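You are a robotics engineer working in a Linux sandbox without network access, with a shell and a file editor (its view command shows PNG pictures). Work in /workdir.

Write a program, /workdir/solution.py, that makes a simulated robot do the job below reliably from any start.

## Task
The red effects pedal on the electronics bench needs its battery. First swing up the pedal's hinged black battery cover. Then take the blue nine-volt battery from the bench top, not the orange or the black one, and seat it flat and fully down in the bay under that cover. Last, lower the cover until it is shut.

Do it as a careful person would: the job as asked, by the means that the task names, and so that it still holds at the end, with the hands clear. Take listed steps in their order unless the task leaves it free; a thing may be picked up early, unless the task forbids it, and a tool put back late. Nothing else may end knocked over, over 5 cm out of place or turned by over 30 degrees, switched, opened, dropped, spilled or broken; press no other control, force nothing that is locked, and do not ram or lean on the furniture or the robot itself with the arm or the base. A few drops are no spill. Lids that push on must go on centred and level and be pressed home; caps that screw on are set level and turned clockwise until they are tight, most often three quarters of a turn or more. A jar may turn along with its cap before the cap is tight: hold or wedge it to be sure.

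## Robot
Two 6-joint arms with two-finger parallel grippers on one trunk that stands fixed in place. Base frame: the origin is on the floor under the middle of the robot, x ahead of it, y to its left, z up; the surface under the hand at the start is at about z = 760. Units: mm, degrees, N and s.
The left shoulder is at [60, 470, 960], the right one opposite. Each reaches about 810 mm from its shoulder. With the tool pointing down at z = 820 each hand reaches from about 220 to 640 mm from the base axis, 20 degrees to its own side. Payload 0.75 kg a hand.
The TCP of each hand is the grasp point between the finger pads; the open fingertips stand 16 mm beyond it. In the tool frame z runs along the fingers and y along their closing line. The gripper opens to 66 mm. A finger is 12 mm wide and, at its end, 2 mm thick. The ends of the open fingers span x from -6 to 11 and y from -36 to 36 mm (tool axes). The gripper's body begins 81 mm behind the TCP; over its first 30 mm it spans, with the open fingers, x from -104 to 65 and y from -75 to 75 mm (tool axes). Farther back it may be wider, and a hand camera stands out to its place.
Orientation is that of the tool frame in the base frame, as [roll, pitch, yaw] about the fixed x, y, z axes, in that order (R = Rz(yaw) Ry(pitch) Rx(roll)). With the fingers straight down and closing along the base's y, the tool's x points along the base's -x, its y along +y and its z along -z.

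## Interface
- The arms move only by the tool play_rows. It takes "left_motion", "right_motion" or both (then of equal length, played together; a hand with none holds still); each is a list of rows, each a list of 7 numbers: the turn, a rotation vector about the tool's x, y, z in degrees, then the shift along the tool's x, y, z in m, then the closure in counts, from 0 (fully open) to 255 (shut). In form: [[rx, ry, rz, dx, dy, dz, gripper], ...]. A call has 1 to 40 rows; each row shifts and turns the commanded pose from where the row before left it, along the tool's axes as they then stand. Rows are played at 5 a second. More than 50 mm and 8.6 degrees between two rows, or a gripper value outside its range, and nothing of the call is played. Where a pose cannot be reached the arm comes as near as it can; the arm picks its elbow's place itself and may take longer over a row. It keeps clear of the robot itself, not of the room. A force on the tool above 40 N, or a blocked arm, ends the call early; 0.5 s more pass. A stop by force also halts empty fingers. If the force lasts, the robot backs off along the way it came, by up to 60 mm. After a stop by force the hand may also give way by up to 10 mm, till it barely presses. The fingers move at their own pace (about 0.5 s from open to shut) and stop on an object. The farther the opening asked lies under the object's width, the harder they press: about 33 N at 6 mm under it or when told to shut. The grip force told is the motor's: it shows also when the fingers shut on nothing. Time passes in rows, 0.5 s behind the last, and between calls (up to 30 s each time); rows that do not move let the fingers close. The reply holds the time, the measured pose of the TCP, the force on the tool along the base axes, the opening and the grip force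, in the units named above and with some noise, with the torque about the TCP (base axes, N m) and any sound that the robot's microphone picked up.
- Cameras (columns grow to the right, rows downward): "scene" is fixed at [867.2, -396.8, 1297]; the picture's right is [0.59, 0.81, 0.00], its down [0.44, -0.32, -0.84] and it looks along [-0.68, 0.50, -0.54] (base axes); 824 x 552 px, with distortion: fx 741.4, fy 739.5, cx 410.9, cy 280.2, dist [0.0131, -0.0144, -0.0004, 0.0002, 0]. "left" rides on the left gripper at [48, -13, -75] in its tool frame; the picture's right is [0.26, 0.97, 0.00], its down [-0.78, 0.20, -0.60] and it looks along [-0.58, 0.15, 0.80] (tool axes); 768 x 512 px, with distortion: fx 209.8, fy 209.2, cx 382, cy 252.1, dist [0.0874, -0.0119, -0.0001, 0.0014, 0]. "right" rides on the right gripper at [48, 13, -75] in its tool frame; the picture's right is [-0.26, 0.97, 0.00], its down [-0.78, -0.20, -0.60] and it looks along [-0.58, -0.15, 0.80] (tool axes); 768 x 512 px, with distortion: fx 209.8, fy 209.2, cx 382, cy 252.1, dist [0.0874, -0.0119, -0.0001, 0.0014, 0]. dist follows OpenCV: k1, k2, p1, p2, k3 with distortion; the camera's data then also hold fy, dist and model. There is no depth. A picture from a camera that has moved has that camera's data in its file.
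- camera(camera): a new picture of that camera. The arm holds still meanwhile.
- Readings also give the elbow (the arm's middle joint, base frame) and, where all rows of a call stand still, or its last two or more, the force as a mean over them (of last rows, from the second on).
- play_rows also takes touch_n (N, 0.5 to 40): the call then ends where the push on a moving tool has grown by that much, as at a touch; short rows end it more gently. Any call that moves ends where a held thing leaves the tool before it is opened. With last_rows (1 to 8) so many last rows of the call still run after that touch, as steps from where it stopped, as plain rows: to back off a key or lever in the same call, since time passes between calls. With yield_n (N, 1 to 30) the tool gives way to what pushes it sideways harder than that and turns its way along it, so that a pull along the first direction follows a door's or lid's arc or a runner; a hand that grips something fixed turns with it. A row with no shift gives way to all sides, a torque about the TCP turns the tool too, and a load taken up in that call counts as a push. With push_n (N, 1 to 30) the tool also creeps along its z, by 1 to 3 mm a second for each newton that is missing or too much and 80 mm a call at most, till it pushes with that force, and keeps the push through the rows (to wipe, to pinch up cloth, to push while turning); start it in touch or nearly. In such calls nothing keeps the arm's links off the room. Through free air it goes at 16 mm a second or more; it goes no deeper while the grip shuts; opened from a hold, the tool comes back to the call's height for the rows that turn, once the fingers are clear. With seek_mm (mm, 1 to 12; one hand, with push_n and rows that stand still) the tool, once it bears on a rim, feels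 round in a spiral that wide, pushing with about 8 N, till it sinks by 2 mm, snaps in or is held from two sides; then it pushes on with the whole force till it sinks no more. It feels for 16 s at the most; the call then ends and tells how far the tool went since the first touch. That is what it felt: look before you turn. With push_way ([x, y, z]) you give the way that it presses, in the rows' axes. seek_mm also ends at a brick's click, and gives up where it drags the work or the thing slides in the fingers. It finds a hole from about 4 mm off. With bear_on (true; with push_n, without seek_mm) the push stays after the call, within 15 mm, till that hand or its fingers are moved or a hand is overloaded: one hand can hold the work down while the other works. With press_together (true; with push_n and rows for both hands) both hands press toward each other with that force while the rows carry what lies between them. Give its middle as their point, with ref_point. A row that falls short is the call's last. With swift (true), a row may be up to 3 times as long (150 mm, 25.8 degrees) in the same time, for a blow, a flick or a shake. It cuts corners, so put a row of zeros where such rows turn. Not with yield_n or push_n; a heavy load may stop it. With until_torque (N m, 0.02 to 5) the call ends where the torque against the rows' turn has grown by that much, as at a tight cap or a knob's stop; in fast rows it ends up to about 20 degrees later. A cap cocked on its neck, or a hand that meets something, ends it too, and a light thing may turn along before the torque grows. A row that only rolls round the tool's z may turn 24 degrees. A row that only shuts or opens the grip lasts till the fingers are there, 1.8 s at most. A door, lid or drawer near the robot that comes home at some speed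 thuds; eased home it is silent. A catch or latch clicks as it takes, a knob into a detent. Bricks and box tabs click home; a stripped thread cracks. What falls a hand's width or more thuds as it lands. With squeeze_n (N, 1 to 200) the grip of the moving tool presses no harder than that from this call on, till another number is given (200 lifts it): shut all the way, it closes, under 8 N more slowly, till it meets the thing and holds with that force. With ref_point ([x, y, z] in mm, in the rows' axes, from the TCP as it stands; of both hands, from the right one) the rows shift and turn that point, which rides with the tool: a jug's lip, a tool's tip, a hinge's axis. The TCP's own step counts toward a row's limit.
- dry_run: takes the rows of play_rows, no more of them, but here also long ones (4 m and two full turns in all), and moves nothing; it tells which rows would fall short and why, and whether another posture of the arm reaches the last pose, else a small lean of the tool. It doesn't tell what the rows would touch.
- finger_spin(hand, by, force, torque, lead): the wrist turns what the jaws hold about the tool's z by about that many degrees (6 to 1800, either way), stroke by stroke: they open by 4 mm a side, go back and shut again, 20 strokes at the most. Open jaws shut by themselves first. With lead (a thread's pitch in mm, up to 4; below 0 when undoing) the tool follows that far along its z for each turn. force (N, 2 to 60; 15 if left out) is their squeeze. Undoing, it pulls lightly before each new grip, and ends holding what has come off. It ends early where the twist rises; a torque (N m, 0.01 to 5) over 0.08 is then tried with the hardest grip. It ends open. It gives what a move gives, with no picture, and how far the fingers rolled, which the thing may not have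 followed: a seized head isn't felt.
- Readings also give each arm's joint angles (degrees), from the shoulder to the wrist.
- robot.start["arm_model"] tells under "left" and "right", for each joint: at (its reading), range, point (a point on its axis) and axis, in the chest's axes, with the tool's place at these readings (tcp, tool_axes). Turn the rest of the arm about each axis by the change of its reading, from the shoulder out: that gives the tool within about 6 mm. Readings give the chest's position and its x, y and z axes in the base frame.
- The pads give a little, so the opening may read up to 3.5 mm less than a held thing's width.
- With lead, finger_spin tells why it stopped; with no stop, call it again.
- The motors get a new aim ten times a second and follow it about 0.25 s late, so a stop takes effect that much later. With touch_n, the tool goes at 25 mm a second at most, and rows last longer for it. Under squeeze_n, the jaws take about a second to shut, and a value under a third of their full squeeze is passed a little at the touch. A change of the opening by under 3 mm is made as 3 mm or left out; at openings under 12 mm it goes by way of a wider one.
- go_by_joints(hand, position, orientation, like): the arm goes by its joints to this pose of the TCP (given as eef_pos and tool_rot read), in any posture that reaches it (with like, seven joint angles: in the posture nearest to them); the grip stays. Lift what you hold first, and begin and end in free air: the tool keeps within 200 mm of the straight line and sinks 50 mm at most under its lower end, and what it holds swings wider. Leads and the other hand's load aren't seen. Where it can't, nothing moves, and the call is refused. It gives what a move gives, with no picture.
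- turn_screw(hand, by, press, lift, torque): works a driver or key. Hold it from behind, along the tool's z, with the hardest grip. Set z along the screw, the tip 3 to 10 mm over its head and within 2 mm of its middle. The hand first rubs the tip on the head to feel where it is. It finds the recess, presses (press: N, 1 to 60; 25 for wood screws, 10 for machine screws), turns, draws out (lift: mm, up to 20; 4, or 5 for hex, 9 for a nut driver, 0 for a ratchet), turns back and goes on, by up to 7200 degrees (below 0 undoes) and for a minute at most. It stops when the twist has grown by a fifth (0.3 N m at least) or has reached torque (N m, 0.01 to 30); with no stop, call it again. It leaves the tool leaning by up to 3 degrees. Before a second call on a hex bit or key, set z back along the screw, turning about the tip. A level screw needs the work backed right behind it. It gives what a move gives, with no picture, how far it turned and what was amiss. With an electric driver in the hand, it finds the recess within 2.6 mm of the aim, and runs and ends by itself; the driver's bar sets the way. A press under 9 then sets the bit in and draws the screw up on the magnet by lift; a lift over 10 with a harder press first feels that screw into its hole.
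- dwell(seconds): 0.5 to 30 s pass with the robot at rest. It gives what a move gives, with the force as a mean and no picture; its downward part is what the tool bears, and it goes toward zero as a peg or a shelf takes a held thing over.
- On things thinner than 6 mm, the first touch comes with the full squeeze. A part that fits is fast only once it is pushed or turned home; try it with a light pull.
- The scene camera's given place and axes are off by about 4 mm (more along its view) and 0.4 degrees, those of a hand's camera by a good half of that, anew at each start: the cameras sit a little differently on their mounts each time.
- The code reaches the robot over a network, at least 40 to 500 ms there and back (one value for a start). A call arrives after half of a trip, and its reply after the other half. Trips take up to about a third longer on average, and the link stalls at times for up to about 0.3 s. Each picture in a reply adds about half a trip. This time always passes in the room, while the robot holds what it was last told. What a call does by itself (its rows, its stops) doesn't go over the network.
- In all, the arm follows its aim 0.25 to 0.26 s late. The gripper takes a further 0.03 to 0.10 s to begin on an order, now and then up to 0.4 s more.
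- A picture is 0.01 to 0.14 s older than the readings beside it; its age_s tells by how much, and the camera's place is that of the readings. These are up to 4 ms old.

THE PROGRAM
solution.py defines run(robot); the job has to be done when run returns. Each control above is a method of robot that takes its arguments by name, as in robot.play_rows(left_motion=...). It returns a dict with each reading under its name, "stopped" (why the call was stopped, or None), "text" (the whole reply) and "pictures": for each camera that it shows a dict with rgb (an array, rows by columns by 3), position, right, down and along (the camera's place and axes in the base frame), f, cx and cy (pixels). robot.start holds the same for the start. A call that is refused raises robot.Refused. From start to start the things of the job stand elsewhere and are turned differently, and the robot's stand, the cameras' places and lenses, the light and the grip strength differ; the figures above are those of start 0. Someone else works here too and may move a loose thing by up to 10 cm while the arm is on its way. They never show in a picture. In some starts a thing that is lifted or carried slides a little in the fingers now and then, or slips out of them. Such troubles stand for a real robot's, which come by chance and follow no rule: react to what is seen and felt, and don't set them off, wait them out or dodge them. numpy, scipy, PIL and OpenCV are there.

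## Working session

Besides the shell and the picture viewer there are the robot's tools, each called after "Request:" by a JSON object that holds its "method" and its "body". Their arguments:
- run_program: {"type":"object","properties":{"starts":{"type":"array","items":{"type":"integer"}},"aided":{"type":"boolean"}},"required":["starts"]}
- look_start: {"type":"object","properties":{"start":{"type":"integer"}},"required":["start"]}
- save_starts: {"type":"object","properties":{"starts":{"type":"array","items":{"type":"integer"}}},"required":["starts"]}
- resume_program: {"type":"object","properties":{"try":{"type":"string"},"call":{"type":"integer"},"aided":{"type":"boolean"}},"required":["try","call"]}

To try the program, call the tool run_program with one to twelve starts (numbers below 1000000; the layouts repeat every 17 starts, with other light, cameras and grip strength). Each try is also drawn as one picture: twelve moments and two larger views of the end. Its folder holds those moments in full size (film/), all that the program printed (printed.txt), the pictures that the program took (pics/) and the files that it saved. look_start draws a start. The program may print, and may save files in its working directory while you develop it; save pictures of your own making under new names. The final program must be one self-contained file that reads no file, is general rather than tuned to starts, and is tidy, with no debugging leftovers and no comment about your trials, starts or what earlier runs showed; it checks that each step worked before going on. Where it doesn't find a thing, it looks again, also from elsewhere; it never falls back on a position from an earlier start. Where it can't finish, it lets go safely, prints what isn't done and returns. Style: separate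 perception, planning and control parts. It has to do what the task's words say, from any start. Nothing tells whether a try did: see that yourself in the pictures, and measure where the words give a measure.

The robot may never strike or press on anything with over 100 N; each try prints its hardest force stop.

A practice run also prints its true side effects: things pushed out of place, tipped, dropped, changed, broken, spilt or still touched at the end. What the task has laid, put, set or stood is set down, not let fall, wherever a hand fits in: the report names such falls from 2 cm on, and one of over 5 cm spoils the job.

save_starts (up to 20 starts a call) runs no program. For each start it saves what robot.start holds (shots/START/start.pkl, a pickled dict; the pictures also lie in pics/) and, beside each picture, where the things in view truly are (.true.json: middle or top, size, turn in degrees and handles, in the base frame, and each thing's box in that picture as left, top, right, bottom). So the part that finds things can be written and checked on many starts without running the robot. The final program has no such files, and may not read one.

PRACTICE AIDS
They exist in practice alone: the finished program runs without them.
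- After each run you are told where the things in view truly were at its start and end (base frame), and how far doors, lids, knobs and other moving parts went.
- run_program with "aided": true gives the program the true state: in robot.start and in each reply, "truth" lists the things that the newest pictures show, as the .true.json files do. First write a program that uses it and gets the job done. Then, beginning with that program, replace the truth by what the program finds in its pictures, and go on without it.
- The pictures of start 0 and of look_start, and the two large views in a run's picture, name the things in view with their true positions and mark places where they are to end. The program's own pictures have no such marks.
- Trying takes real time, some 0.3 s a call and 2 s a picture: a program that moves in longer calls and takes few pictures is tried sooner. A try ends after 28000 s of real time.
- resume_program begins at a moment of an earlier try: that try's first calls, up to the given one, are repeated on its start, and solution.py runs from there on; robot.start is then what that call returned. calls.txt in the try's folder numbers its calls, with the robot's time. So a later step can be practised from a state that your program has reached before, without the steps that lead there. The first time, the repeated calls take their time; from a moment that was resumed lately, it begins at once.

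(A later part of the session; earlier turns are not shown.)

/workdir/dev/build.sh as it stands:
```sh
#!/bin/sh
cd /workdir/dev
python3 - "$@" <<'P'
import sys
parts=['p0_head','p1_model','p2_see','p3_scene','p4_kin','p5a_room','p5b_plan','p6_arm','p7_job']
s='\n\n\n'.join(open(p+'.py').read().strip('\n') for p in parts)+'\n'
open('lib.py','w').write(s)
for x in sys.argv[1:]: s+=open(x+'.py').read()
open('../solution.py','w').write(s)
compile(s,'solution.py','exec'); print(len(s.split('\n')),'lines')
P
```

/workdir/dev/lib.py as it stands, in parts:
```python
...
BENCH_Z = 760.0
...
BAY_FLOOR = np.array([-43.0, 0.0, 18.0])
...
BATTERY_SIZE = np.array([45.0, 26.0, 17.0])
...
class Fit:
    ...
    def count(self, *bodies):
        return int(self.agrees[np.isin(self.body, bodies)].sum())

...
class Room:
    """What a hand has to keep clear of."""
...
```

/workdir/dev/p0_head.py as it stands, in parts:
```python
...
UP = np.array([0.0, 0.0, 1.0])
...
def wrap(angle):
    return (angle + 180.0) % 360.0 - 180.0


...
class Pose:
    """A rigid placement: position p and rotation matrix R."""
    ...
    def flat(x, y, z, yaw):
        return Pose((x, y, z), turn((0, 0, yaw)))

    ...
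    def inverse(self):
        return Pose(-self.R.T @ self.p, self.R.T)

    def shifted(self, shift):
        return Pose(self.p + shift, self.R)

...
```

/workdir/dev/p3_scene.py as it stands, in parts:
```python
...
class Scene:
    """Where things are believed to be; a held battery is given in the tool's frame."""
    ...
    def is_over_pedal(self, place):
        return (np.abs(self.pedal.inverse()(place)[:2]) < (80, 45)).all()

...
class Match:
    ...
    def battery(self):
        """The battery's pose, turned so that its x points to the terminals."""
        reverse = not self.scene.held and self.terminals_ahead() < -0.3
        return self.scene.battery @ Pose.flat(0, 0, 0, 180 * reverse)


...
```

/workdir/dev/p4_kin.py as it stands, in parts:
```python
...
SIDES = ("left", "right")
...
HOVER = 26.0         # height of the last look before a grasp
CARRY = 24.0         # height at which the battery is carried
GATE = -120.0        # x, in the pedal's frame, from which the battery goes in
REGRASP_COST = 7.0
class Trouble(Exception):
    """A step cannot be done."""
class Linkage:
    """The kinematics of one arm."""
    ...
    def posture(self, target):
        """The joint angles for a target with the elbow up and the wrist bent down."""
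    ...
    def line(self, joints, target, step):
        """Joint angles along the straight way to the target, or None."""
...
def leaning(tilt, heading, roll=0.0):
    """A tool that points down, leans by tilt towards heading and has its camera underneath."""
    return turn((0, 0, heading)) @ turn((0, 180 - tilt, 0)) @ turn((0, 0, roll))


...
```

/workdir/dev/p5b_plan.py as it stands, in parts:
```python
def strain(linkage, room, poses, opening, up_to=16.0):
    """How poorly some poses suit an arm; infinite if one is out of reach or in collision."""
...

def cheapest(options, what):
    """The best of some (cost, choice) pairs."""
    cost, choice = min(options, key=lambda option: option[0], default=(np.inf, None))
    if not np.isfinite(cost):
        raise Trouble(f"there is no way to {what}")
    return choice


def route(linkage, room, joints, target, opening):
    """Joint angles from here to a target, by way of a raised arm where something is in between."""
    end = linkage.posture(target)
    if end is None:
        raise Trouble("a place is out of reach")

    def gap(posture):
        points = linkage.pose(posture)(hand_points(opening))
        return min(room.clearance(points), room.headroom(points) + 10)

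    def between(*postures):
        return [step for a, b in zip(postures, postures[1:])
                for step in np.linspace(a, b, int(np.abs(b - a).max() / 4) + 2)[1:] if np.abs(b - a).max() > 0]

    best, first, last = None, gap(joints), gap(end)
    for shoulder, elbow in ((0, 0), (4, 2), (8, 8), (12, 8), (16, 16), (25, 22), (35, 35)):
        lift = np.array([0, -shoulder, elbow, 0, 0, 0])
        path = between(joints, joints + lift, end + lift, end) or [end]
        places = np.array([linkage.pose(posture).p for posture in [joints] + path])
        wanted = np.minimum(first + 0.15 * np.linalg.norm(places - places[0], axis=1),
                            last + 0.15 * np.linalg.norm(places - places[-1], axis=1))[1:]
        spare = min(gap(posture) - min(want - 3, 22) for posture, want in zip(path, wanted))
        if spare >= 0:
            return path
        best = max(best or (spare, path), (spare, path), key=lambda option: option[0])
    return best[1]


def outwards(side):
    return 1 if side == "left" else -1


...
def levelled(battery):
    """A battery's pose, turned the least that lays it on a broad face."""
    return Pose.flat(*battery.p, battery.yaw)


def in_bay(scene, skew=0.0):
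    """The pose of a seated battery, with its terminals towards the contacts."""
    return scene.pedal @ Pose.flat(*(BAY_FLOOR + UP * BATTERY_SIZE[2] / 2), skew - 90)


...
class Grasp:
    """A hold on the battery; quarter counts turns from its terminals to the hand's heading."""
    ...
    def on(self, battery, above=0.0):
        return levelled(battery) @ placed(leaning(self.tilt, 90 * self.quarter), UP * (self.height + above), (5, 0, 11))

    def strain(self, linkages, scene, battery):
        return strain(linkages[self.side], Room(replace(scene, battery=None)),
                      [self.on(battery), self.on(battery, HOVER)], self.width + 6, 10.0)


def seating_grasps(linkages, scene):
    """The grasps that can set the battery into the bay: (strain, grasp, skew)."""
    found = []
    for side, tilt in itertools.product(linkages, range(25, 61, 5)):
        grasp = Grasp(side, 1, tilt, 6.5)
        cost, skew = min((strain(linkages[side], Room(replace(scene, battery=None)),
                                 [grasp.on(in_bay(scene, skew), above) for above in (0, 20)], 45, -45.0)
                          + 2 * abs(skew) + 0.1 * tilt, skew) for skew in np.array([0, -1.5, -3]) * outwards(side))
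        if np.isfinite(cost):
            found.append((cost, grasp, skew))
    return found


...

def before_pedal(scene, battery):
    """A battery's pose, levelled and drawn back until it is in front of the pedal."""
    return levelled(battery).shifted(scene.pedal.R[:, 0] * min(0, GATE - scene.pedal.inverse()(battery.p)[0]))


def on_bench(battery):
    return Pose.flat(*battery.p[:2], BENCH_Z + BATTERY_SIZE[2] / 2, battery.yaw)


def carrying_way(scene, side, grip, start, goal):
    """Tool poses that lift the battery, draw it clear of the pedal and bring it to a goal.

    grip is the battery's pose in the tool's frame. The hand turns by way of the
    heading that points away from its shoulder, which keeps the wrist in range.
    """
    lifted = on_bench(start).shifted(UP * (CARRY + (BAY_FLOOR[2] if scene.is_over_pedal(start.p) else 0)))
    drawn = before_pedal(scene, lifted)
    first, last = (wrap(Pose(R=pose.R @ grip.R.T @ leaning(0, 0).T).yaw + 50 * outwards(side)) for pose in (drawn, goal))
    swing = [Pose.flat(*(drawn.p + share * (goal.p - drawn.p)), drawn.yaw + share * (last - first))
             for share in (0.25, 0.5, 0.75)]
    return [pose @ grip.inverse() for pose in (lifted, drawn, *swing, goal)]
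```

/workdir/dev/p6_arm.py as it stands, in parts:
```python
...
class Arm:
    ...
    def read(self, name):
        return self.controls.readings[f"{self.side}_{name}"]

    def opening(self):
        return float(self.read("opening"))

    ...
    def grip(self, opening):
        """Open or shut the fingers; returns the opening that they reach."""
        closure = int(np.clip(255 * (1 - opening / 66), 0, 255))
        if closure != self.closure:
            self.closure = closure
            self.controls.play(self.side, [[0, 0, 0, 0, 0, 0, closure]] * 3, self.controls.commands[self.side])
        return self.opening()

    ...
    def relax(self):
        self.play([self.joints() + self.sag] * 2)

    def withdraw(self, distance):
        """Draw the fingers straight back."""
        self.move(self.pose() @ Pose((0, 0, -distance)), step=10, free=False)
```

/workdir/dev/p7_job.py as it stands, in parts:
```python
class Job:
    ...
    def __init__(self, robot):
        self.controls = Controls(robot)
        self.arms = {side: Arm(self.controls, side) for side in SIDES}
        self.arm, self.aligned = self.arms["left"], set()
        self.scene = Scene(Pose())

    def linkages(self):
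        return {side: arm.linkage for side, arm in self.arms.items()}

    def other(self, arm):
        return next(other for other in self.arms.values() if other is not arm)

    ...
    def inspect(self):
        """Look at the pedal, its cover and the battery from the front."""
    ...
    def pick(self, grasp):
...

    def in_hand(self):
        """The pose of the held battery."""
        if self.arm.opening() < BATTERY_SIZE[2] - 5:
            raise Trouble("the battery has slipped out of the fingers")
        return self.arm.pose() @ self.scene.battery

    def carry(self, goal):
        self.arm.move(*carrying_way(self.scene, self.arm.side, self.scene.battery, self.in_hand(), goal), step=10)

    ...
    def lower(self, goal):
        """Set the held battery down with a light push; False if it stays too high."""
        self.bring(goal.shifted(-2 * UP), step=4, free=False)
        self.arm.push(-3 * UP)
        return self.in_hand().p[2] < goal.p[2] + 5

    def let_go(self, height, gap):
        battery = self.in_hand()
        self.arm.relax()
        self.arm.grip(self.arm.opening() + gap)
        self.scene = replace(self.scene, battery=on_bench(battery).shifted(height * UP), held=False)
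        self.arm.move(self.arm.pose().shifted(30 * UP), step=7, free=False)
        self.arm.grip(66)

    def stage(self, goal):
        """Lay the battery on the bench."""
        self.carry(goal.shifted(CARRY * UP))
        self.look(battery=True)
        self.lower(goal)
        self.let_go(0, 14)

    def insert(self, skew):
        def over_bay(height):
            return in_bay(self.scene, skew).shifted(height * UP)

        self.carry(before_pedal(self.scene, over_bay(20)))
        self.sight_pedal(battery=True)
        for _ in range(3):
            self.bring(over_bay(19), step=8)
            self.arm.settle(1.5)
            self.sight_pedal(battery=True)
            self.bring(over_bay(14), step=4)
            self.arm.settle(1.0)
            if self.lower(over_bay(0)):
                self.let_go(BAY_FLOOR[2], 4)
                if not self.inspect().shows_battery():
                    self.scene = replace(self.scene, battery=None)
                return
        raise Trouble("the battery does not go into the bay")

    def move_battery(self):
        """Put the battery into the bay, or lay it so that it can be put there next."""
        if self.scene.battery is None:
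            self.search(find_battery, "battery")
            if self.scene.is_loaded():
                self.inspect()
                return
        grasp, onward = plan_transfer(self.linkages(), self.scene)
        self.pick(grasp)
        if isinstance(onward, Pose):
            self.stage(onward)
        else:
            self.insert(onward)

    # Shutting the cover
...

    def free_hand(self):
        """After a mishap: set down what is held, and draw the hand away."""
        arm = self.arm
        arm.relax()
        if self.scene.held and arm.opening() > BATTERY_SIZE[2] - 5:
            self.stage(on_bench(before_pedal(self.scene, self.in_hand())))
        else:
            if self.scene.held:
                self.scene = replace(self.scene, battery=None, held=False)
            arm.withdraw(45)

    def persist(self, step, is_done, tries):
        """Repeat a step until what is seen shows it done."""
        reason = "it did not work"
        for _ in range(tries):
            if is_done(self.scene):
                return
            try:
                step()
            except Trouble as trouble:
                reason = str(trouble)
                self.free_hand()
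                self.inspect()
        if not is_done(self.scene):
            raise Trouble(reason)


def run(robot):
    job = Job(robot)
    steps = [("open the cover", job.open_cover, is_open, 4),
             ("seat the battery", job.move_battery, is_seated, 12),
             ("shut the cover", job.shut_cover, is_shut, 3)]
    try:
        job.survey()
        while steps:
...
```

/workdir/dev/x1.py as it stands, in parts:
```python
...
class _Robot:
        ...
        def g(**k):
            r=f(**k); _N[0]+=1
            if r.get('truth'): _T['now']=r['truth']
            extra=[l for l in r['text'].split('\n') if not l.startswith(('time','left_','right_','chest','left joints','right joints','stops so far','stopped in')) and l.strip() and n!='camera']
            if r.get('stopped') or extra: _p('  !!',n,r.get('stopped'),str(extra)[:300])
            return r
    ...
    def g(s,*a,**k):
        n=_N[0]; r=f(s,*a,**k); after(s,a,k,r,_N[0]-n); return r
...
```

```bash
cd /workdir/dev; cat p3_scene.py x1.py sum.sh tr.sh; cat t11.py; cat ta.py
```

```text
PEDAL, COVER, BATTERY = range(3)

# How far things may be from where they are believed: the pedal in x, y and
# turn, the battery in three shifts and three turns.
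STANDING = np.array([3, 3, 1.5])
LYING = np.array([6, 6, 0.2, 0.2, 0.2, 6])
LOOSE = np.array([4, 4, 4, 8, 8, 8])
GRIPPED = np.array([3, 1.5, 3, 1.5, 6, 2])


@dataclass
class Scene:
    """Where things are believed to be; a held battery is given in the tool's frame."""

    pedal: Pose
    cover: float = 0.0
    battery: Pose = None
    held: bool = False

    def blocks(self):
        return [PEDAL_BLOCKS, COVER_BLOCKS] + [BATTERY_BLOCKS] * (self.battery is not None)

    def poses(self):
        return [self.pedal, self.pedal @ cover_pose(self.cover)] + [self.battery] * (self.battery is not None)

    def is_over_pedal(self, place):
        return (np.abs(self.pedal.inverse()(place)[:2]) < (80, 45)).all()

    def is_loaded(self):
        """Whether the battery lies somewhere in the pedal."""
        return self.battery is not None and not self.held and self.is_over_pedal(self.battery.p)

    def moved_to(self, pedal):
        """With the pedal, and what lies in it, elsewhere."""
        battery = pedal @ self.pedal.inverse() @ self.battery if self.is_loaded() else self.battery
        return replace(self, pedal=pedal, battery=battery)

    def nudged(self, steps):
        """Moved by the pedal's three steps, the cover's one and the battery's six."""
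        moved = self.moved_to(self.pedal.nudged(np.array([steps[0], steps[1], 0, 0, 0, steps[2]])))
        return replace(moved, cover=self.cover + steps[3], battery=moved.battery and moved.battery.nudged(steps[4:]))


@dataclass
class View:
    """A picture, and its camera's pose as it depends on six unknown errors."""

    picture: Picture
    camera_at: callable
    spread: np.ndarray

    def seen_from(self, scene, errors):
        """The poses of the scene's bodies in the camera's frame."""
        poses = [self.camera_at(errors).inverse() @ pose for pose in scene.poses()]
        if scene.held:
            poses[BATTERY] = self.picture.mount.inverse() @ scene.battery
        return poses

    def on_plane(self, pixels, height):
        """The places at a height over the bench that some pixels show."""
        camera = self.camera_at(np.zeros(6))
        rays = self.picture.rays(pixels) @ camera.R.T
        return camera.p + rays * (BENCH_Z + height - camera.p[2]) / np.minimum(rays[:, 2:], -1e-3)


def scene_view(picture):
    return View(picture, picture.pose.nudged, np.array([1.0, 1.0, 3.0, 0.05, 0.05, 0.05]))


def tint(rgb, colour):
    """How red or how blue some colours are, whatever their brightness; above zero counts."""
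    red, green, blue = np.moveaxis(rgb, -1, 0) / (rgb.sum(-1) + 30)
    return np.minimum(red - green - 0.11, blue - green + 0.03) if colour == "red" else blue - red - 0.02


@dataclass
class Patch:
    """The border of a patch of one colour, and the bodies that may have that colour."""

    border: np.ndarray
    bodies: tuple

    def footprint(self, view, height):
        """The middle and the area of the patch, if it lies at a height over the bench."""
        places = view.on_plane(self.border, height)
        return (places.min(0) + places.max(0)) / 2, cv2.contourArea(places[:, :2].astype(np.float32))


def colour_patches(view, colour):
    """The patches of the pedal's or the battery's colour, the largest first."""
    mask = cv2.morphologyEx((tint(view.picture.rgb, colour) > 0).astype(np.uint8), cv2.MORPH_OPEN, np.ones((2, 2)))
    mask = cv2.morphologyEx(mask, cv2.MORPH_CLOSE, np.ones((5, 5)))
    borders, _ = cv2.findContours(mask, cv2.RETR_EXTERNAL, cv2.CHAIN_APPROX_NONE)
    return [Patch(border[:, 0].astype(float), (PEDAL, COVER) if colour == "red" else (BATTERY,))
            for border in sorted(borders, key=cv2.contourArea, reverse=True) if cv2.contourArea(border) > 40]


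def bench_patches(view, colour, height, least, most):
    """The patches that may be things on the bench, of least to most mm², with their places."""
    found = [(patch, *patch.footprint(view, height)) for patch in colour_patches(view, colour)]
    return [(patch, place) for patch, place, area in found
            if least < area < most and 220 < place[0] < 720 and abs(place[1]) < 350]


@dataclass
class Match:
    """A fitted scene; surprise tells how far the camera and the pedal are from what was expected."""

    view: View
    scene: Scene
    errors: np.ndarray
    fit: Fit
    surprise: float

    def merit(self, *bodies):
        return self.fit.count(*bodies) * self.fit.share(*bodies)

    def shows_pedal(self):
        return self.fit.share(PEDAL, COVER) > 0.48 and self.fit.count(PEDAL, COVER) > 50

    def shows_cover(self):
        return self.shows_pedal() and self.fit.share(COVER) > 0.55 and self.fit.count(COVER) > 20

    def shows_battery(self):
        return self.fit.share(BATTERY) > 0.62 and self.fit.count(BATTERY) > 15 and self.blueness() > 0.01

    def battery_colours(self, points):
        """The colours at points of the battery; NaN where they are hidden."""
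        picture, poses = self.view.picture, self.view.seen_from(self.scene, self.errors)
        points = poses[BATTERY](points)
        pixels = picture.project(points)
        colours = picture.sample(pixels)
        in_sight = first_hits(self.scene.blocks(), poses, unit(points))[1] == "blue"
        colours[~in_sight | picture.screened(points) | ~picture.inside(pixels)] = np.nan
        return colours

    def blueness(self):
        tints = tint(self.battery_colours(box_points(-0.4 * BATTERY_SIZE, 0.4 * BATTERY_SIZE, 4)), "blue")
        return np.nanpercentile(tints, 75) if np.isfinite(tints).sum() > 20 else -1.0

    def terminals_ahead(self):
        """Above zero if the terminals are at the battery's +x end, below if at the other.

        The label's large letters cross its middle at the terminals' end; at the
        other end the middle is plain, between two lines of small letters.
        """
        along, across = np.meshgrid(np.linspace(-19, 19, 20), np.linspace(-9, 9, 13))
        top = np.c_[along.ravel(), across.ravel(), np.full(along.size, BATTERY_SIZE[2] / 2)]
        light = self.battery_colours(top)[:, 0].reshape(along.shape)
        middle = light[5:8].mean(0) - (light[1:4].mean(0) + light[9:12].mean(0)) / 2
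        ends = [middle[-7:], middle[:9]]
        if any(np.isnan(end).all() for end in ends):
            return 0.0
        return (np.nanmean(ends[0]) - np.nanmean(ends[1])) / np.nanmean(light)

    def battery(self):
        """The battery's pose, turned so that its x points to the terminals."""
        reverse = not self.scene.held and self.terminals_ahead() < -0.3
        return self.scene.battery @ Pose.flat(0, 0, 0, 180 * reverse)


def match(view, scene, patch=None, pedal=STANDING, cover=2.0, battery=None):
    """Fit the scene to a view; pedal, cover and battery tell how sure each is beforehand.

    With a patch, the fit begins where the bodies of its colour cover it.
    """
    def poses_at(values):
        return view.seen_from(scene.nudged(values[6:]), values[:6])

    def outline_at(poses):
        return visible_outline(view.picture, scene.blocks(), poses)

    def patch_outline_at(poses):
        outline = outline_at(poses)
        return outline.select(np.isin(outline.body, patch.bodies))

    if battery is None:
        battery = GRIPPED if scene.held else LOOSE if scene.is_loaded() else LYING
    spread = np.r_[view.spread, pedal, cover, battery]
    first = np.zeros(len(spread)) if patch is None else fit_patch(view.picture, patch_outline_at, poses_at,
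                                                                  spread, patch.border)
    fit = fit_outline(view.picture, outline_at, poses_at, spread, first)
    return Match(view, scene.nudged(fit.values[6:]), fit.values[:6], fit, np.linalg.norm((fit.values / spread)[:9]))


def best_match(matches, *bodies):
    """The best of some matches for some bodies; none is made after a nearly perfect one."""
    best = None
    for found in matches:
        best = max(best or found, found, key=lambda each: each.merit(*bodies))
        if min(best.fit.share(body) for body in bodies) > 0.85:
            break
    return best


def find_pedal(view, scene):
    """Search the whole view for the pedal; None if it is not there."""
    def guesses():
        for patch, place in bench_patches(view, "red", 35, 2500, 80000)[:2]:
            for yaw in scene.pedal.yaw + np.array([0, 35, -35, 70, -70]):
                yield match(view, scene.moved_to(Pose.flat(*place[:2], BENCH_Z, yaw)), patch, pedal=12 * STANDING)

    found = best_match(guesses(), PEDAL, COVER)
    return found if found and found.shows_pedal() and found.fit.share(PEDAL, COVER) > 0.65 else None


def locate(view, scene, cover=2.0):
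    """Fit the scene to a view: as it is believed, with the cover at other angles, or with the pedal moved."""
    def guesses():
        yield match(view, scene, cover=cover)
        for patch in colour_patches(view, "red")[:1]:
            yield match(view, scene, patch, cover=cover)
            for angle in (10, 45, 85):
                yield match(view, replace(scene, cover=angle), patch, cover=20.0)

    found = best_match(guesses(), PEDAL, COVER)
    unlikely = found.surprise > 4.5
    if unlikely or found.fit.share(PEDAL, COVER) < 0.8:
        moved = find_pedal(view, found.scene if found.shows_cover() else scene)
        if moved and moved.merit(PEDAL, COVER) > (0.97 if unlikely else 1.2) * found.merit(PEDAL, COVER):
            return moved
    return found


def find_battery(view, scene):
    """Search the whole view for the blue battery: in the fingers, on the bench or in the pedal."""
    def guesses():
        if scene.held:
            yield from (match(view, scene, patch, battery=2 * GRIPPED) for patch in colour_patches(view, "blue")[:2])
            return
        yaws = np.array([0, 45, -45, 90]) + (scene.battery.yaw if scene.battery else -90)
        for height, doubt in ((0, LYING * (4, 4, 1, 1, 1, 4)), (BAY_FLOOR[2] + 4, LOOSE * (4, 4, 1.5, 2, 2, 3))):
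            for (patch, place), yaw in itertools.product(bench_patches(view, "blue", height + 12, 150, 6000)[:4], yaws):
                if scene.is_over_pedal(place) == bool(height):
                    guess = Pose.flat(*place[:2], BENCH_Z + height + BATTERY_SIZE[2] / 2, yaw)
                    yield match(view, replace(scene, battery=guess), patch, battery=doubt)

    return best_match((found for found in guesses() if found.shows_battery()), BATTERY)


# ---- development tracing (not part of the final program)
import pickle as _pk
np.set_printoptions(suppress=True,linewidth=250,precision=1)
_L=[]; _T={}; _N=[0]; _out=open('trace.txt','w')
def _p(*a): print(f'[{_N[0]}]',*a,file=_out,flush=True)
class _Robot:
    def __init__(s,r): s._r=r; s.start=r.start
    def __getattr__(s,n):
        f=getattr(s._r,n)
        if n=='Refused': return f
        def g(**k):
            r=f(**k); _N[0]+=1
            if r.get('truth'): _T['now']=r['truth']
            extra=[l for l in r['text'].split('\n') if not l.startswith(('time','left_','right_','chest','left joints','right joints','stops so far','stopped in')) and l.strip() and n!='camera']
            if r.get('stopped') or extra: _p('  !!',n,r.get('stopped'),str(extra)[:300])
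            return r
        return g
def _truth():
    T=_T.get('now') or []; o={}
    for t in T:
        if t['name']=='overdrive pedal': o['P']=t
        if t['name']=='overdrive battery cover': o['C']=t['now']
    return o,[t for t in T if t['name']=='nine-volt battery']
def _wrap(cls,name,after):
    f=getattr(cls,name)
    def g(s,*a,**k):
        n=_N[0]; r=f(s,*a,**k); after(s,a,k,r,_N[0]-n); return r
    setattr(cls,name,g)
def _enter(name):
    f=getattr(Job,name)
    def g(s,*a,**k):
        _p('==',name,*[x.side if isinstance(x,Arm) else (x.p,round(x.yaw)) if isinstance(x,Pose) else getattr(x,'__name__',x) for x in a],'t',s.controls.readings['time']); return f(s,*a,**k)
    setattr(Job,name,g)
_wrap(Arm,'follow',lambda s,a,k,r,n:(_p(' go',s.side[0],len(a[0]),'at',s.pose().p-(0,0,760),'miss',s.miss(),'' if k.get('free',(a+(True,))[1]) else 'touch'),_L.append(dict(kind='go',side=s.side,q=s.joints(),lead=s.lead(),sag=s.sag,goal=s.goal,F=s.read('contact_force'),T=s.read('wrist_torque')))))
_wrap(Arm,'settle',lambda s,a,k,r,n:_p(' settle',s.side[0],n,s.miss()))
_wrap(Arm,'grip',lambda s,a,k,r,n:n and _p(' grip',s.side[0],round(a[0]),r))
_wrap(Arm,'push',lambda s,a,k,r,n:(_p(' push',s.side[0],a[0],'at',s.pose().p-(0,0,760),'F',s.read('contact_force'),'lead',s.lead(),'q2',round(s.joints()[1],1),'open',s.opening()),_L.append(dict(kind='push',side=s.side,q=s.joints(),lead=s.lead(),sag=s.sag,F=s.read('contact_force'),T=s.read('wrist_torque')))))
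_view=Arm.picture
def _v(s):
    v=_view(s); _L.append(dict(kind='view',n=_N[0],side=s.side,q=s.joints(),zero=s.linkage.zero,doubt=s.doubt,mount=(s.mount.p,s.mount.R),opening=s.opening(),truth=_T.get('now'),scene=_flat(_J[0].scene))); return v
Arm.picture=_v
def _flat(S): return S and dict(pedal=(S.pedal.p,S.pedal.R),cover=S.cover,battery=S.battery and (S.battery.p,S.battery.R),held=S.held)
def _took(s,a,k,r,n):
    arm,f=s.arm,r; S=s.scene; o,bs=_truth(); P=S.pedal
    line=[' LOOK',arm.side[0],'ped %.2f/%d cov %.2f/%d bat %.2f/%d'%(f.fit.share(0),f.fit.count(0),f.fit.share(1),f.fit.count(1),f.fit.share(2),f.fit.count(2)),'err',f.errors,'P',P.p[:2],round(P.yaw,1),'cover',round(f.scene.cover,1)]
    if S.battery:
        B=P.inverse()@(arm.pose()@S.battery if S.held else S.battery); line+=['B',B.p,round(B.yaw),round(B.tilt)]
        if S.held: line+=['grip',S.battery.p]
    if 'P' in o:
        TP=Pose.flat(*o['P']['centre'][:2],760,o['P']['yaw']+90); line+=['|| P',o['P']['centre'][:2],o['P']['yaw']+90,o['P']['tilt'],'cover',o.get('C')]
        if bs and S.battery:
            b=min(bs,key=lambda t:np.linalg.norm(TP.inverse()(t['centre'])-B.p)); line+=['B',TP.inverse()(b['centre']),round(wrap(b['yaw']-TP.yaw)),b['tilt']]
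    _p(*line)
_wrap(Job,'look',_took)
_tinit=Trouble.__init__
def _ti(s,*a): _p('TROUBLE',*a); _tinit(s,*a)
Trouble.__init__=_ti
for _n in [n for n in vars(Job) if n in ('open_cover','free_hand','move_battery','lift_cover','pry','swing_up','press_home','free_catch','hold_down','raise_cover','pick','stage','insert','shut_cover','let_go','search','lower_cover','recover','find_battery','seek_battery','seek_pedal','put_down','tip_over','pull_tab')]: _enter(_n)
_J=[]; _init=Job.__init__
def _i(s,r): _J.append(s); _init(s,r)
Job.__init__=_i
_run=run
def run(robot):
    try: _run(_Robot(robot))
    finally: _pk.dump(dict(log=_L,start={k:v for k,v in robot.start.items() if k!='pictures'}),open('log.pkl','wb')); _out.close()
#!/bin/sh
for d in /workdir/runs/$1*; do echo "## $(basename $d)"; grep -E "TROUBLE|!!|== (pick|stage|insert|search|free_hand|open_cover|shut_cover)" $d/trace.txt | sed -e 's/  */ /g' -e 's/Grasp(side=//; s/, height.*)//; s/ t [0-9.]*$//; s/play_rows//; s/; the commanded pose.*//; s/(the readings.*//; s/(hand on.*//; s/== //; s/array//; s/quarter=/q/; s/tilt=/t/; s/ None \[.heard: / /' | cut -c1-110 | tr '\n' ' '; echo; echo "  pry pulses $(grep -c 'push . \[ *-0\. *-0\. *-2[16]' $d/trace.txt); press $(awk '/== shut_cover/{f=1} f&&/ push /{print $0}' $d/trace.txt | tail -1 | sed -e 's/\] at.*//' | awk '{print $NF}')"; done
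#!/bin/sh
# tr.sh run from to
f=$(ls -d /workdir/runs/$1*|head -1)/trace.txt
awk -F'[][]' -v a=${2:-0} -v b=${3:-9999} '$2>=a && $2<=b' $f | sed -e 's/  */ /g' -e 's/\[ /[/g' -e 's/ \]/]/g' -e 's/other z.*//' -e 's/the commanded pose is now the measured one//' -e 's/Stance(.*)//' | cut -c1-${4:-230}
exec(open('rep.py').read())
st=pickle.load(open('/workdir/shots/0/start.pkl','rb'))
K={s:Linkage(st,s) for s in SIDES}
for xy in [(570,-50),(570,-100),(570,0),(620,0),(570,50),(620,-50),(620,-100),(520,-50),(570,-150),(660,0)]:
    S=Scene(Pose.flat(*xy,760,0)); out=[]
    t=time.time()
    for f in (lambda:plan_opening(K,S),lambda:plan_shutting(K,replace(S,cover=95)),*[lambda s=s:(lambda P:(P.p.round(),round(180-P.tilt)))(S.pedal.inverse()@plan_lookout(K[s],s,S)) for s in SIDES],lambda:[(round(c,1),g.side[0],g.tilt,k) for c,g,k in sorted(seating_grasps(K,replace(S,cover=95)),key=lambda o:o[0])[:3]]):
        try: out.append(f())
        except Trouble as e: out.append(str(e))
    print(xy,*out,'%.1f'%(time.time()-t))
exec(open('rep.py').read())
import sys
starts=[int(a) for a in sys.argv[1:]] or sorted(int(os.path.basename(d)) for d in glob.glob('/workdir/shots/*'))
def one(s):
    p=loadpic(f'/workdir/shots/{s}/pics/000_scene'); T=json.load(open(f'/workdir/shots/{s}/pics/000_scene.true.json')); T=T if isinstance(T,list) else T['things']
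    TP=[t for t in T if t['name']=='overdrive pedal'][0]; TB=[t for t in T if t['name']=='nine-volt battery' and t['centre'][0]<560][0]
    v=scene_view(p); t=time.time(); f=find_pedal(v,Scene(Pose()))
    if not f: return f'{s} NO PEDAL'
    o=f'{s} ped {f.fit.share(0,1):.2f}/{f.fit.count(0,1)} d {f.scene.pedal.p[:2]-TP["centre"][:2]} {wrap(f.scene.pedal.yaw-TP["yaw"]-90):.1f}'
    b=find_battery(v,f.scene)
    if not b: return o+' NO BATTERY'
    d=wrap(b.scene.battery.yaw-TB['yaw']); sg=1 if abs(d)<90 else -1
    return o+f' bat {b.fit.share(2):.2f}/{b.fit.count(2)} d {b.scene.battery.p[:2]-TB["centre"][:2]} {wrap(d+90*(1-sg)):.1f} term {sg*b.terminals_ahead():.2f} blue {b.blueness():.2f} n {len(bench_patches(v,"blue",12,150,6000))} {time.time()-t:.1f}s'
from multiprocessing import Pool
with Pool(2) as P:
    for o in P.imap(one,starts): print(o)
```

```bash
cd /workdir/dev; ./sum.sh 024; cat rep.py; python3 - <<'P'
import pickle
st=pickle.load(open('/workdir/shots/0/start.pkl','rb'))
for s in ('left','right'):
    m=st['arm_model'][s]
    print(s,m['range'],m['at']); print(m['point']); print(m['axis'])
P
```

```text
## 024_start16
[0] open_cover [34] pick 'left', q0, t15 [45] stage (([385.2, -3.3, 768.5]), -90) [54] pick 'right', q1, t25 [68] insert -0.0 [85] shut_cover [95] !!  click'] 
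  pry pulses 3; press -11.
## 024_start2
[0] open_cover [19] !!  stopped in row 4 (left hand): the force on the tool passed its limit at 40 N  [37] pick 'left', q1, t45 [40] TROUBLE the battery has moved [40] free_hand [45] pick 'right', q1, t55 [60] insert -0.0 [60] TROUBLE the right arm cannot reach far enough [60] free_hand [61] stage (([426.1, 137.6, 768.5]), 1) [73] pick 'right', q1, t55 [84] insert -0.0 [84] TROUBLE the right arm cannot reach far enough [84] free_hand [85] stage (([427.4, 139.3, 768.5]), 1) [97] pick 'right', q1, t55 [108] insert -0.0 [108] TROUBLE the right arm cannot reach far enough [108] free_hand [109] stage (([426.3, 140.7, 768.5]), 1) [121] pick 'left', q0, t45 [131] stage (([430.5, -16.3, 768.5]), -87) [131] TROUBLE the left arm cannot reach far enough [131] free_hand [132] stage (([428. , 138.5, 768.5]), 2) [144] pick 'right', q1, t55 [159] insert -0.0 [159] TROUBLE the right arm cannot reach far enough [159] free_hand [160] stage (([426.3, 138.3, 768.5]), 1) [172] pick 'right', q1, t55 [181] insert -0.0 [181] TROUBLE the right arm cannot reach far enough [181] free_hand [182] stage (([426.8, 138.7, 768.5]), 2) [194] pick 'left', q0, t35 [206] stage (([430.6, -17.6, 768.5]), -87) [215] pick 'right', q1, t25 [227] insert -0.0 [228] !!  stopped in row 10 (right hand): the held thing left the tool [228] TROUBLE the right arm was stopped on its way [228] free_hand [234] pick 'right', q1, t25 [247] insert -0.0 [274] shut_cover [284] !!  click'] 
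  pry pulses 3; press -11.
## 024_start3
[0] open_cover [17] !!  stopped in row 4 (left hand): the force on the tool passed its limit at 40 N  [35] pick 'left', q1, t40 [47] insert 0.0 [48] !!  None ["left hand out of reach, approached as far as the arm can: row 31 (row 31: the arm can't take t [49] !!  None ["left hand out of reach, approached as far as the arm can: row 1 (row 1: the arm can't take tha [49] TROUBLE the left arm was stopped on its way [49] free_hand [50] stage (([445.2, 80.4, 768.5]), -138) [62] pick 'left', q1, t5 [71] stage (([382.7, 42.6, 768.5]), -89) [80] pick 'right', q1, t35 [96] insert -0.0 [112] shut_cover [121] !!  click'] 
  pry pulses 3; press -11.
## 024_start9
[0] open_cover [34] pick 'right', q3, t25 [47] stage (([436.6, -47.6, 768.5]), -121) [57] pick 'left', q1, t55 [71] insert -1.5 [90] shut_cover [100] !!  click'] 
  pry pulses 3; press -11.
exec(open('/workdir/dev/lib.py').read()); exec(open('/workdir/dev/dbg.py').read())
import time
np.set_printoptions(precision=1)
def unflat(d): return d and Scene(Pose(*d['pedal']),d['cover'],d['battery'] and Pose(*d['battery']),d['held'])
def rundir(run): return glob.glob(f'/workdir/runs/{run}*')[0]
def views(run):
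    D=rundir(run); L=pickle.load(open(D+'/log.pkl','rb')); out={}
    F=iter(sorted((f[:-4] for f in glob.glob(D+'/pics/*.png') if 'scene' not in f and '/000_' not in f),key=lambda f:int(os.path.basename(f).split('_')[0])))
    for e in L['log']:
        if e['kind']!='view': continue
        K=Linkage(L['start'],e['side']); K.zero=e['zero']; m=Pose(*e['mount'])
        f=next(F,'none')
        if not os.path.exists(f+'.png'): continue
        def mk(K=K,m=m,e=e,f=f):
            p=loadpic(f); p.add_fingers(m,e['opening']); return View(p,lambda er:K.pose(e['q']+er)@m,e['doubt']),unflat(e['scene']),e
        out[e['n']]=mk
    return out
def desc(f): return 'None' if f is None else 'ped %.2f/%d cov %.2f/%d bat %.2f/%d'%(f.fit.share(0),f.fit.count(0),f.fit.share(1),f.fit.count(1),f.fit.share(2),f.fit.count(2))+f' err {f.errors} P {f.scene.pedal.p[:2]} {f.scene.pedal.yaw:.1f} cover {f.scene.cover:.1f} sur {f.surprise:.1f}'
def show(v,f,text='',half=(150,110),z=2,centre=None):
    poses=v.seen_from(f.scene,f.errors); return draw(v.picture,visible_outline(v.picture,f.scene.blocks(),poses),poses,half=half,z=z,text=text,centre=centre)
left [[-175.0, 175.0], [-104.0, 70.0], [0.0, 0.0], [2.0, 178.0], [-175.0, 175.0], [-105.0, 126.0], [-175.0, 175.0]] [44.24, 22.04, 0.0, 75.47, -0.04, 83.24, 44.16]
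[[60.0, 470.0, -48.0], [60.0, 470.0, 0.0], [60.0, 470.0, 0.0], [180.2, 352.9, 255.7], [322.2, 214.6, 229.6], [393.3, 145.4, 216.5], [392.3, 146.4, 111.8]]
[[0.0, 0.0, -1.0], [0.6977, 0.7164, 0.0], [0.0, 0.0, 0.0], [0.6977, 0.7164, 0.0], [-0.7103, 0.6917, 0.1306], [0.6978, 0.7163, 0.0007], [0.0089, -0.0096, 0.9999]]
right [[-175.0, 175.0], [-104.0, 70.0], [0.0, 0.0], [2.0, 178.0], [-175.0, 175.0], [-105.0, 126.0], [-175.0, 175.0]] [32.79, 13.32, 0.0, 83.29, 0.07, 84.07, 32.6]
[[60.0, -470.0, -48.1], [60.0, -470.0, 0.0], [60.0, -470.0, 0.0], [166.8, -401.2, 278.2], [333.8, -293.6, 255.2], [417.3, -239.8, 243.7], [416.2, -240.4, 139.0]]
[[0.0, 0.0, 1.0], [-0.5415, 0.8407, 0.0], [0.0, 0.0, 0.0], [-0.5415, 0.8407, 0.0], [0.8351, 0.5379, -0.1151], [-0.5414, 0.8408, 0.0012], [-0.0105, -0.0054, -0.9999]]
```

```bash
cd /workdir/dev; grep -n "== pick\|== insert\|== stage\|TROUBLE" ../runs/024_start3*/trace.txt | cut -c1-150; ls /workdir/shots
```

```text
34:[35] == pick Grasp(side='left', quarter=1, tilt=40, height=6.5) t 80.8
44:[47] == insert 0.0 t 113.7
47:[49] TROUBLE the left arm was stopped on its way
49:[50] == stage (array([445.2,  80.4, 768.5]), -138) t 122.7
61:[62] == pick Grasp(side='left', quarter=1, tilt=5, height=3.5) t 142.3
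71:[71] == stage (array([382.7,  42.6, 768.5]), -89) t 163.1
81:[80] == pick Grasp(side='right', quarter=1, tilt=35, height=6.5) t 180.6
94:[96] == insert -0.0 t 206.0
0
1
10
11
12
13
14
15
16
2
3
4
5
6
7
8
9
```

```bash
cd /workdir/dev; mkdir -p old/v5; cp p*.py x1.py old/v5/; python3 - <<'P'
s=open('p5b_plan.py').read()
a=s.index('def seating_grasps'); 
new='''def before_pedal(scene, battery):
    """A battery's pose, levelled and drawn back until it is in front of the pedal."""
    return levelled(battery).shifted(scene.pedal.R[:, 0] * min(0, GATE - scene.pedal.inverse()(battery.p)[0]))


def on_bench(battery):
    return Pose.flat(*battery.p[:2], BENCH_Z + BATTERY_SIZE[2] / 2, battery.yaw)


def before_bay(scene, skew):
    return before_pedal(scene, in_bay(scene, skew).shifted(20 * UP))


def carrying_way(scene, side, grip, start, goal):
    """Tool poses that lift the battery, draw it clear of the pedal and bring it to a goal.

    grip is the battery's pose in the tool's frame. The hand turns by way of the
    heading that points away from its shoulder, which keeps the wrist in range.
    """
    lifted = on_bench(start).shifted(UP * (CARRY + (BAY_FLOOR[2] if scene.is_over_pedal(start.p) else 0)))
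    drawn = before_pedal(scene, lifted)
    first, last = (wrap(Pose(R=pose.R @ grip.R.T @ leaning(0, 0).T).yaw + 50 * outwards(side))
                   for pose in (drawn, goal))
    swing = [Pose.flat(*(drawn.p + share * (goal.p - drawn.p)), drawn.yaw + share * (last - first))
             for share in np.linspace(0, 1, int(abs(last - first) / 20) + 3)[1:-1]]
    return [pose @ grip.inverse() for pose in (lifted, drawn, *swing, goal)]


def seating_grasps(linkages, scene):
    """The grasps that can set the battery into the bay: (strain, grasp, skew)."""
    found = []
    for side, tilt in itertools.product(linkages, range(25, 61, 5)):
        grasp = Grasp(side, 1, tilt, 6.5)
        cost, skew = min((strain(linkages[side], Room(replace(scene, battery=None)),
                                 [grasp.on(in_bay(scene, skew), above) for above in (0, 20)], 45, -45.0)
                          + 2 * abs(skew) + 0.1 * tilt, skew) for skew in np.array([0, -1.5, -3]) * outwards(side))
        if np.isfinite(cost):
            found.append((cost, grasp, skew))
    return found


def plan_transfer(linkages, scene, failed):
    """The next grasp, and either the skew in the bay or a pose on the bench to regrasp from.

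    Grasps like those that have failed before are shunned.
    """
    def taking(grasp, battery):
        return grasp.strain(linkages, scene, battery) + 2 * sum(map(grasp.resembles, failed)) ** 2

    def with_carrying(options, battery):
        """The best of some (cost, grasp, goal, onward), with what the way to the goal adds."""
        best = np.inf, None
        for cost, grasp, goal, onward in sorted(options, key=cost_of):
            if cost < best[0]:
                cost += max(0, grasp.carrying_strain(linkages, scene, battery, goal) - 3)
                best = min(best, (cost, (grasp, onward)), key=cost_of)
        return best

    def seating(battery):
        return with_carrying([(cost + taking(grasp, battery), grasp, before_bay(scene, skew), skew)
                              for cost, grasp, skew in seatings], battery)

    def staging(battery):
        grasps = itertools.starmap(Grasp, itertools.product(linkages, range(4), range(5, 46, 10)))
        picks = sorted(((taking(grasp, battery), grasp) for grasp in grasps), key=cost_of)[:12]
        places = [scene.pedal @ Pose.flat(x, y, BATTERY_SIZE[2] / 2, yaw)
                  for x, y, yaw in itertools.product((-135, -185), (-50, 0, 50), (-120, -90, -60))]
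        onward = [(seating(place)[0] + 0.01 * np.linalg.norm(place.p - battery.p)
                   + 0.01 * abs(wrap(place.yaw - battery.yaw)) + REGRASP_COST, place) for place in places]
        return with_carrying([(max(cost, taking(grasp, place)) + rest, grasp, place.shifted(CARRY * UP), place)
                              for rest, place in onward for cost, grasp in picks if np.isfinite(cost + rest)], battery)

    seatings = seating_grasps(linkages, scene)
    options = [seating(scene.battery)]
    if options[0][0] > min(map(cost_of, seatings), default=np.inf) + REGRASP_COST:
        options.append(staging(scene.battery))
    return cheapest(options, "take the battery")
'''
s=s[:a]+new
s=s.replace('''                      [self.on(battery), self.on(battery, HOVER)], self.width + 6, 10.0)
''','''                      [self.on(battery), self.on(battery, HOVER)], self.width + 6, 10.0)

    def carrying_strain(self, linkages, scene, battery, goal):
        way = carrying_way(scene, self.side, self.on(battery).inverse() @ levelled(battery), battery, goal)
        return strain(linkages[self.side], Room(replace(scene, battery=None)), way, self.width, 10.0)

    def resembles(self, other):
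        return (self.side, self.quarter) == (other.side, other.quarter) and abs(self.tilt - other.tilt) <= 10
''')
s=s.replace('''def cheapest(options, what):
    """The best of some (cost, choice) pairs."""
    cost, choice = min(options, key=lambda option: option[0], default=(np.inf, None))''','''def cost_of(option):
    return option[0]


def cheapest(options, what):
    """The best of some (cost, choice) pairs."""
    cost, choice = min(options, key=cost_of, default=(np.inf, None))''')
a=s.index('    best, first, last = None'); b=s.index('def outwards')
s=s[:a]+'''    options, first, last = [], gap(joints), gap(end)
    for shoulder, elbow in ((0, 0), (4, 2), (8, 8), (12, 8), (16, 16), (25, 22), (35, 35)):
        lift = np.array([0, -shoulder, elbow, 0, 0, 0])
        path = between(joints, joints + lift, end + lift, end) or [end]
        places = np.array([linkage.pose(posture).p for posture in [joints] + path])
        wanted = np.minimum(first + 0.15 * np.linalg.norm(places - places[0], axis=1),
                            last + 0.15 * np.linalg.norm(places - places[-1], axis=1))[1:]
        lack = max(min(want - 3, 22) - gap(posture) for posture, want in zip(path, wanted))
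        if lack <= 0:
            return path
        options.append((lack, path))
    return cheapest(options, "get there")


'''+s[b:]
open('p5b_plan.py','w').write(s)

s=open('p7_job.py').read()
s=s.replace("self.arm, self.aligned = self.arms[\"left\"], set()\n","self.arm, self.aligned, self.failed_grasps = self.arms[\"left\"], set(), []\n")
s=s.replace("self.carry(before_pedal(self.scene, over_bay(20)))","self.carry(before_bay(self.scene, skew))")
s=s.replace('''        grasp, onward = plan_transfer(self.linkages(), self.scene)
        self.pick(grasp)
        if isinstance(onward, Pose):
            self.stage(onward)
        else:
            self.insert(onward)
''','''        grasp, onward = plan_transfer(self.linkages(), self.scene, self.failed_grasps)
        try:
            self.pick(grasp)
            (self.stage if isinstance(onward, Pose) else self.insert)(onward)
        except Trouble:
            self.failed_grasps.append(grasp)
            raise
''')
open('p7_job.py','w').write(s)
P
./build.sh x1
cat > t14.py <<'P'
exec(open('rep.py').read())
st=pickle.load(open('/workdir/shots/0/start.pkl','rb'))
K={s:Linkage(st,s) for s in SIDES}
PED={**{k:(570,-50) for k in (0,2,6,8,10,13,16)},**{k:(570,-100) for k in (1,4,7,11,12,14,15)},3:(570,0),5:(570,0),9:(620,0)}
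BAT={0:(526,37,-115),1:(458,-113,-72),2:(431,139,1),3:(440,220,146),4:(448,-92,179),5:(458,15,-73),6:(446,28,62),7:(416,-35,127),8:(428,110,-47),9:(493,30,138),10:(419,75,129),11:(411,34,163),12:(427,39,42),13:(454,26,-29),14:(402,-14,157),15:(463,15,-40),16:(381,110,-124)}
def chain(ped,bat):
    S=Scene(Pose.flat(*ped,760,0),95.,Pose.flat(bat[0],bat[1],768.5,bat[2])); out=''; t=time.time()
    for i in range(4):
        try: g,o=plan_transfer(K,S,[])
        except Trouble as e: return out+' FAIL '+str(e)
        goal=o.shifted(CARRY*UP) if isinstance(o,Pose) else before_bay(S,o)
        q=K[g.side].posture(g.on(S.battery)); path=[q]; ok=True
        for tg in carrying_way(S,g.side,g.on(S.battery).inverse()@S.battery,S.battery,goal):
            leg=K[g.side].line(path[-1],tg,10)
            if leg is None: ok=False; break
            path+=leg
        c=min(map(comfort,path))
        out+=f' {g.side[0]} q{g.quarter} t{g.tilt} c{c:.0f}'+('' if ok else ' LINEFAIL')
        if isinstance(o,Pose):
            out+=f' -> {(S.pedal.inverse()@o).p[:2].round()} {o.yaw:.0f};'; S=replace(S,battery=o)
        else: return out+f' IN {o} {time.time()-t:.1f}s'
    return out+' LOOP'
def one(k): return f'{k} {PED[k]} {BAT[k]}'+chain(PED[k],BAT[k])
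if __name__=='__main__':
    from multiprocessing import Pool
    with Pool(2) as P:
        for o in P.imap(one,range(17)): print(o)
P
OMP_NUM_THREADS=1 python3 t14.py
```

```text
1682 lines
0 (570, -50) (526, 37, -115) l q1 t25 c27 -> [-135.   50.] -90; r q1 t30 c33 IN -0.0 1.3s
1 (570, -100) (458, -113, -72) r q1 t25 c18 IN -0.0 0.2s
2 (570, -50) (431, 139, 1) l q1 t25 c27 -> [-185.   50.] -90; r q1 t25 c40 IN -0.0 1.5s
3 (570, 0) (440, 220, 146) l q3 t25 c8 -> [-185.   50.] -60; l q1 t40 c34 IN 0.0 2.8s
4 (570, -100) (448, -92, 179) r q2 t5 c37 -> [-135.    0.] -120; r q1 t25 c33 IN -0.0 2.1s
5 (570, 0) (458, 15, -73) r q1 t40 c23 IN -0.0 0.3s
6 (570, -50) (446, 28, 62) l q3 t5 c17 -> [-185.   50.] -60; r q1 t25 c23 IN -0.0 1.5s
7 (570, -100) (416, -35, 127) r q3 t5 c30 -> [-185.   50.] -120; r q1 t25 c33 IN -0.0 1.8s
8 (570, -50) (428, 110, -47) r q1 t35 c16 IN -0.0 0.2s
9 (620, 0) (493, 30, 138) r q3 t25 c10 -> [-185.  -50.] -120; r q1 t55 c14 IN 1.5 1.1s
10 (570, -50) (419, 75, 129) l q1 t5 c23 -> [-185.   50.] -90; r q1 t25 c40 IN -0.0 1.5s
11 (570, -100) (411, 34, 163) r q3 t25 c27 -> [-185.   50.] -120; r q1 t25 c33 IN -0.0 1.5s
12 (570, -100) (427, 39, 42) l q0 t15 c19 -> [-185.   50.] -90; r q1 t25 c33 IN -0.0 1.4s
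13 (570, -50) (454, 26, -29) r q1 t25 c28 IN -0.0 0.2s
14 (570, -100) (402, -14, 157) r q3 t15 c35 -> [-185.   50.] -120; r q1 t25 c33 IN -0.0 1.5s
15 (570, -100) (463, 15, -40) r q1 t25 c26 IN -0.0 0.1s
16 (570, -50) (381, 110, -124) l q0 t15 c38 -> [-185.   50.] -90; r q1 t25 c40 IN -0.0 1.3s
```

```bash
cd /workdir/dev; cat > t15.py <<'P'
exec(open('t14.py').read().split("if __name__")[0])
def rnd(i):
    r=np.random.default_rng(i); k=i%17
    while True:
        a=r.uniform(0,6.28); d=r.uniform(30,100); b=(round(BAT[k][0]+d*np.cos(a)),round(BAT[k][1]+d*np.sin(a)),round(BAT[k][2]+r.uniform(-40,40)))
        rel=np.array(b[:2])-PED[k]
        if (rel[0]<-105 or abs(rel[1])>72) and np.hypot(*(rel-(15,110)))>55 and np.hypot(*(rel-(-20,210)))>85 and np.hypot(*(rel-(0,-135)))>70 and rel[0]<60: break
    return f'{k} {PED[k]} {tuple(rel)} {b[2]}'+chain(PED[k],b)
from multiprocessing import Pool
with Pool(2) as P:
    R=P.map(rnd,range(255))
import re
print(len(R),'direct',sum('->' not in r for r in R))
for r in R:
    if 'FAIL' in r or 'LOOP' in r or r.count('->')>1 or min(map(int,re.findall(r' c(-?\d+)',r)))<5: print(r.replace('np.int64',''))
P
time OMP_NUM_THREADS=1 python3 t15.py
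```

```text
255 direct 107
3 (570, 0) ((-152), (147)) 112 l q1 t35 c4 IN 0.0 1.8s
3 (570, 0) ((-119), (285)) 112 l q3 t25 c4 -> [-185.   50.] -60; l q1 t40 c34 IN 0.0 2.8s
real	2m28.324s
user	4m40.655s
sys	0m0.114s
```

```bash
cd /workdir/dev; python3 - <<'P'
s=open('p7_job.py').read()
a=s.index('    def free_hand'); b=s.index('def run(robot)')
s=s[:a]+'''    def free_hand(self):
        """After a mishap: set down what is held, and draw the hand away."""
        arm = self.arm
        arm.relax()
        if self.scene.held and not self.holds_battery():
            self.scene = replace(self.scene, battery=None, held=False)
        if not self.scene.held:
            arm.withdraw(45)
            return
        with suppress(Trouble):
            self.stage(on_bench(before_pedal(self.scene, self.in_hand())))
        if self.scene.held:
            self.lower(on_bench(self.in_hand()))
            self.let_go(0, 14)

    def persist(self, step, is_done, tries):
        """Repeat a step until what is seen shows it done."""
        mishap = None
        for left in range(tries, -1, -1):
            try:
                if mishap:
                    self.free_hand()
                    self.inspect()
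                if is_done(self.scene):
                    return
                if left:
                    mishap = None
                    step()
            except Trouble as trouble:
                mishap = trouble
        raise mishap or Trouble("it did not work")


'''+s[b:]
s=s.replace('''    def in_hand(self):
        """The pose of the held battery."""
        if self.arm.opening() < BATTERY_SIZE[2] - 5:
''','''    def holds_battery(self):
        return self.arm.opening() > BATTERY_SIZE[2] - 5

    def in_hand(self):
        """The pose of the held battery."""
        if not self.holds_battery():
''')
open('p7_job.py','w').write(s)
P
./build.sh x1
```

```text
1691 lines
```

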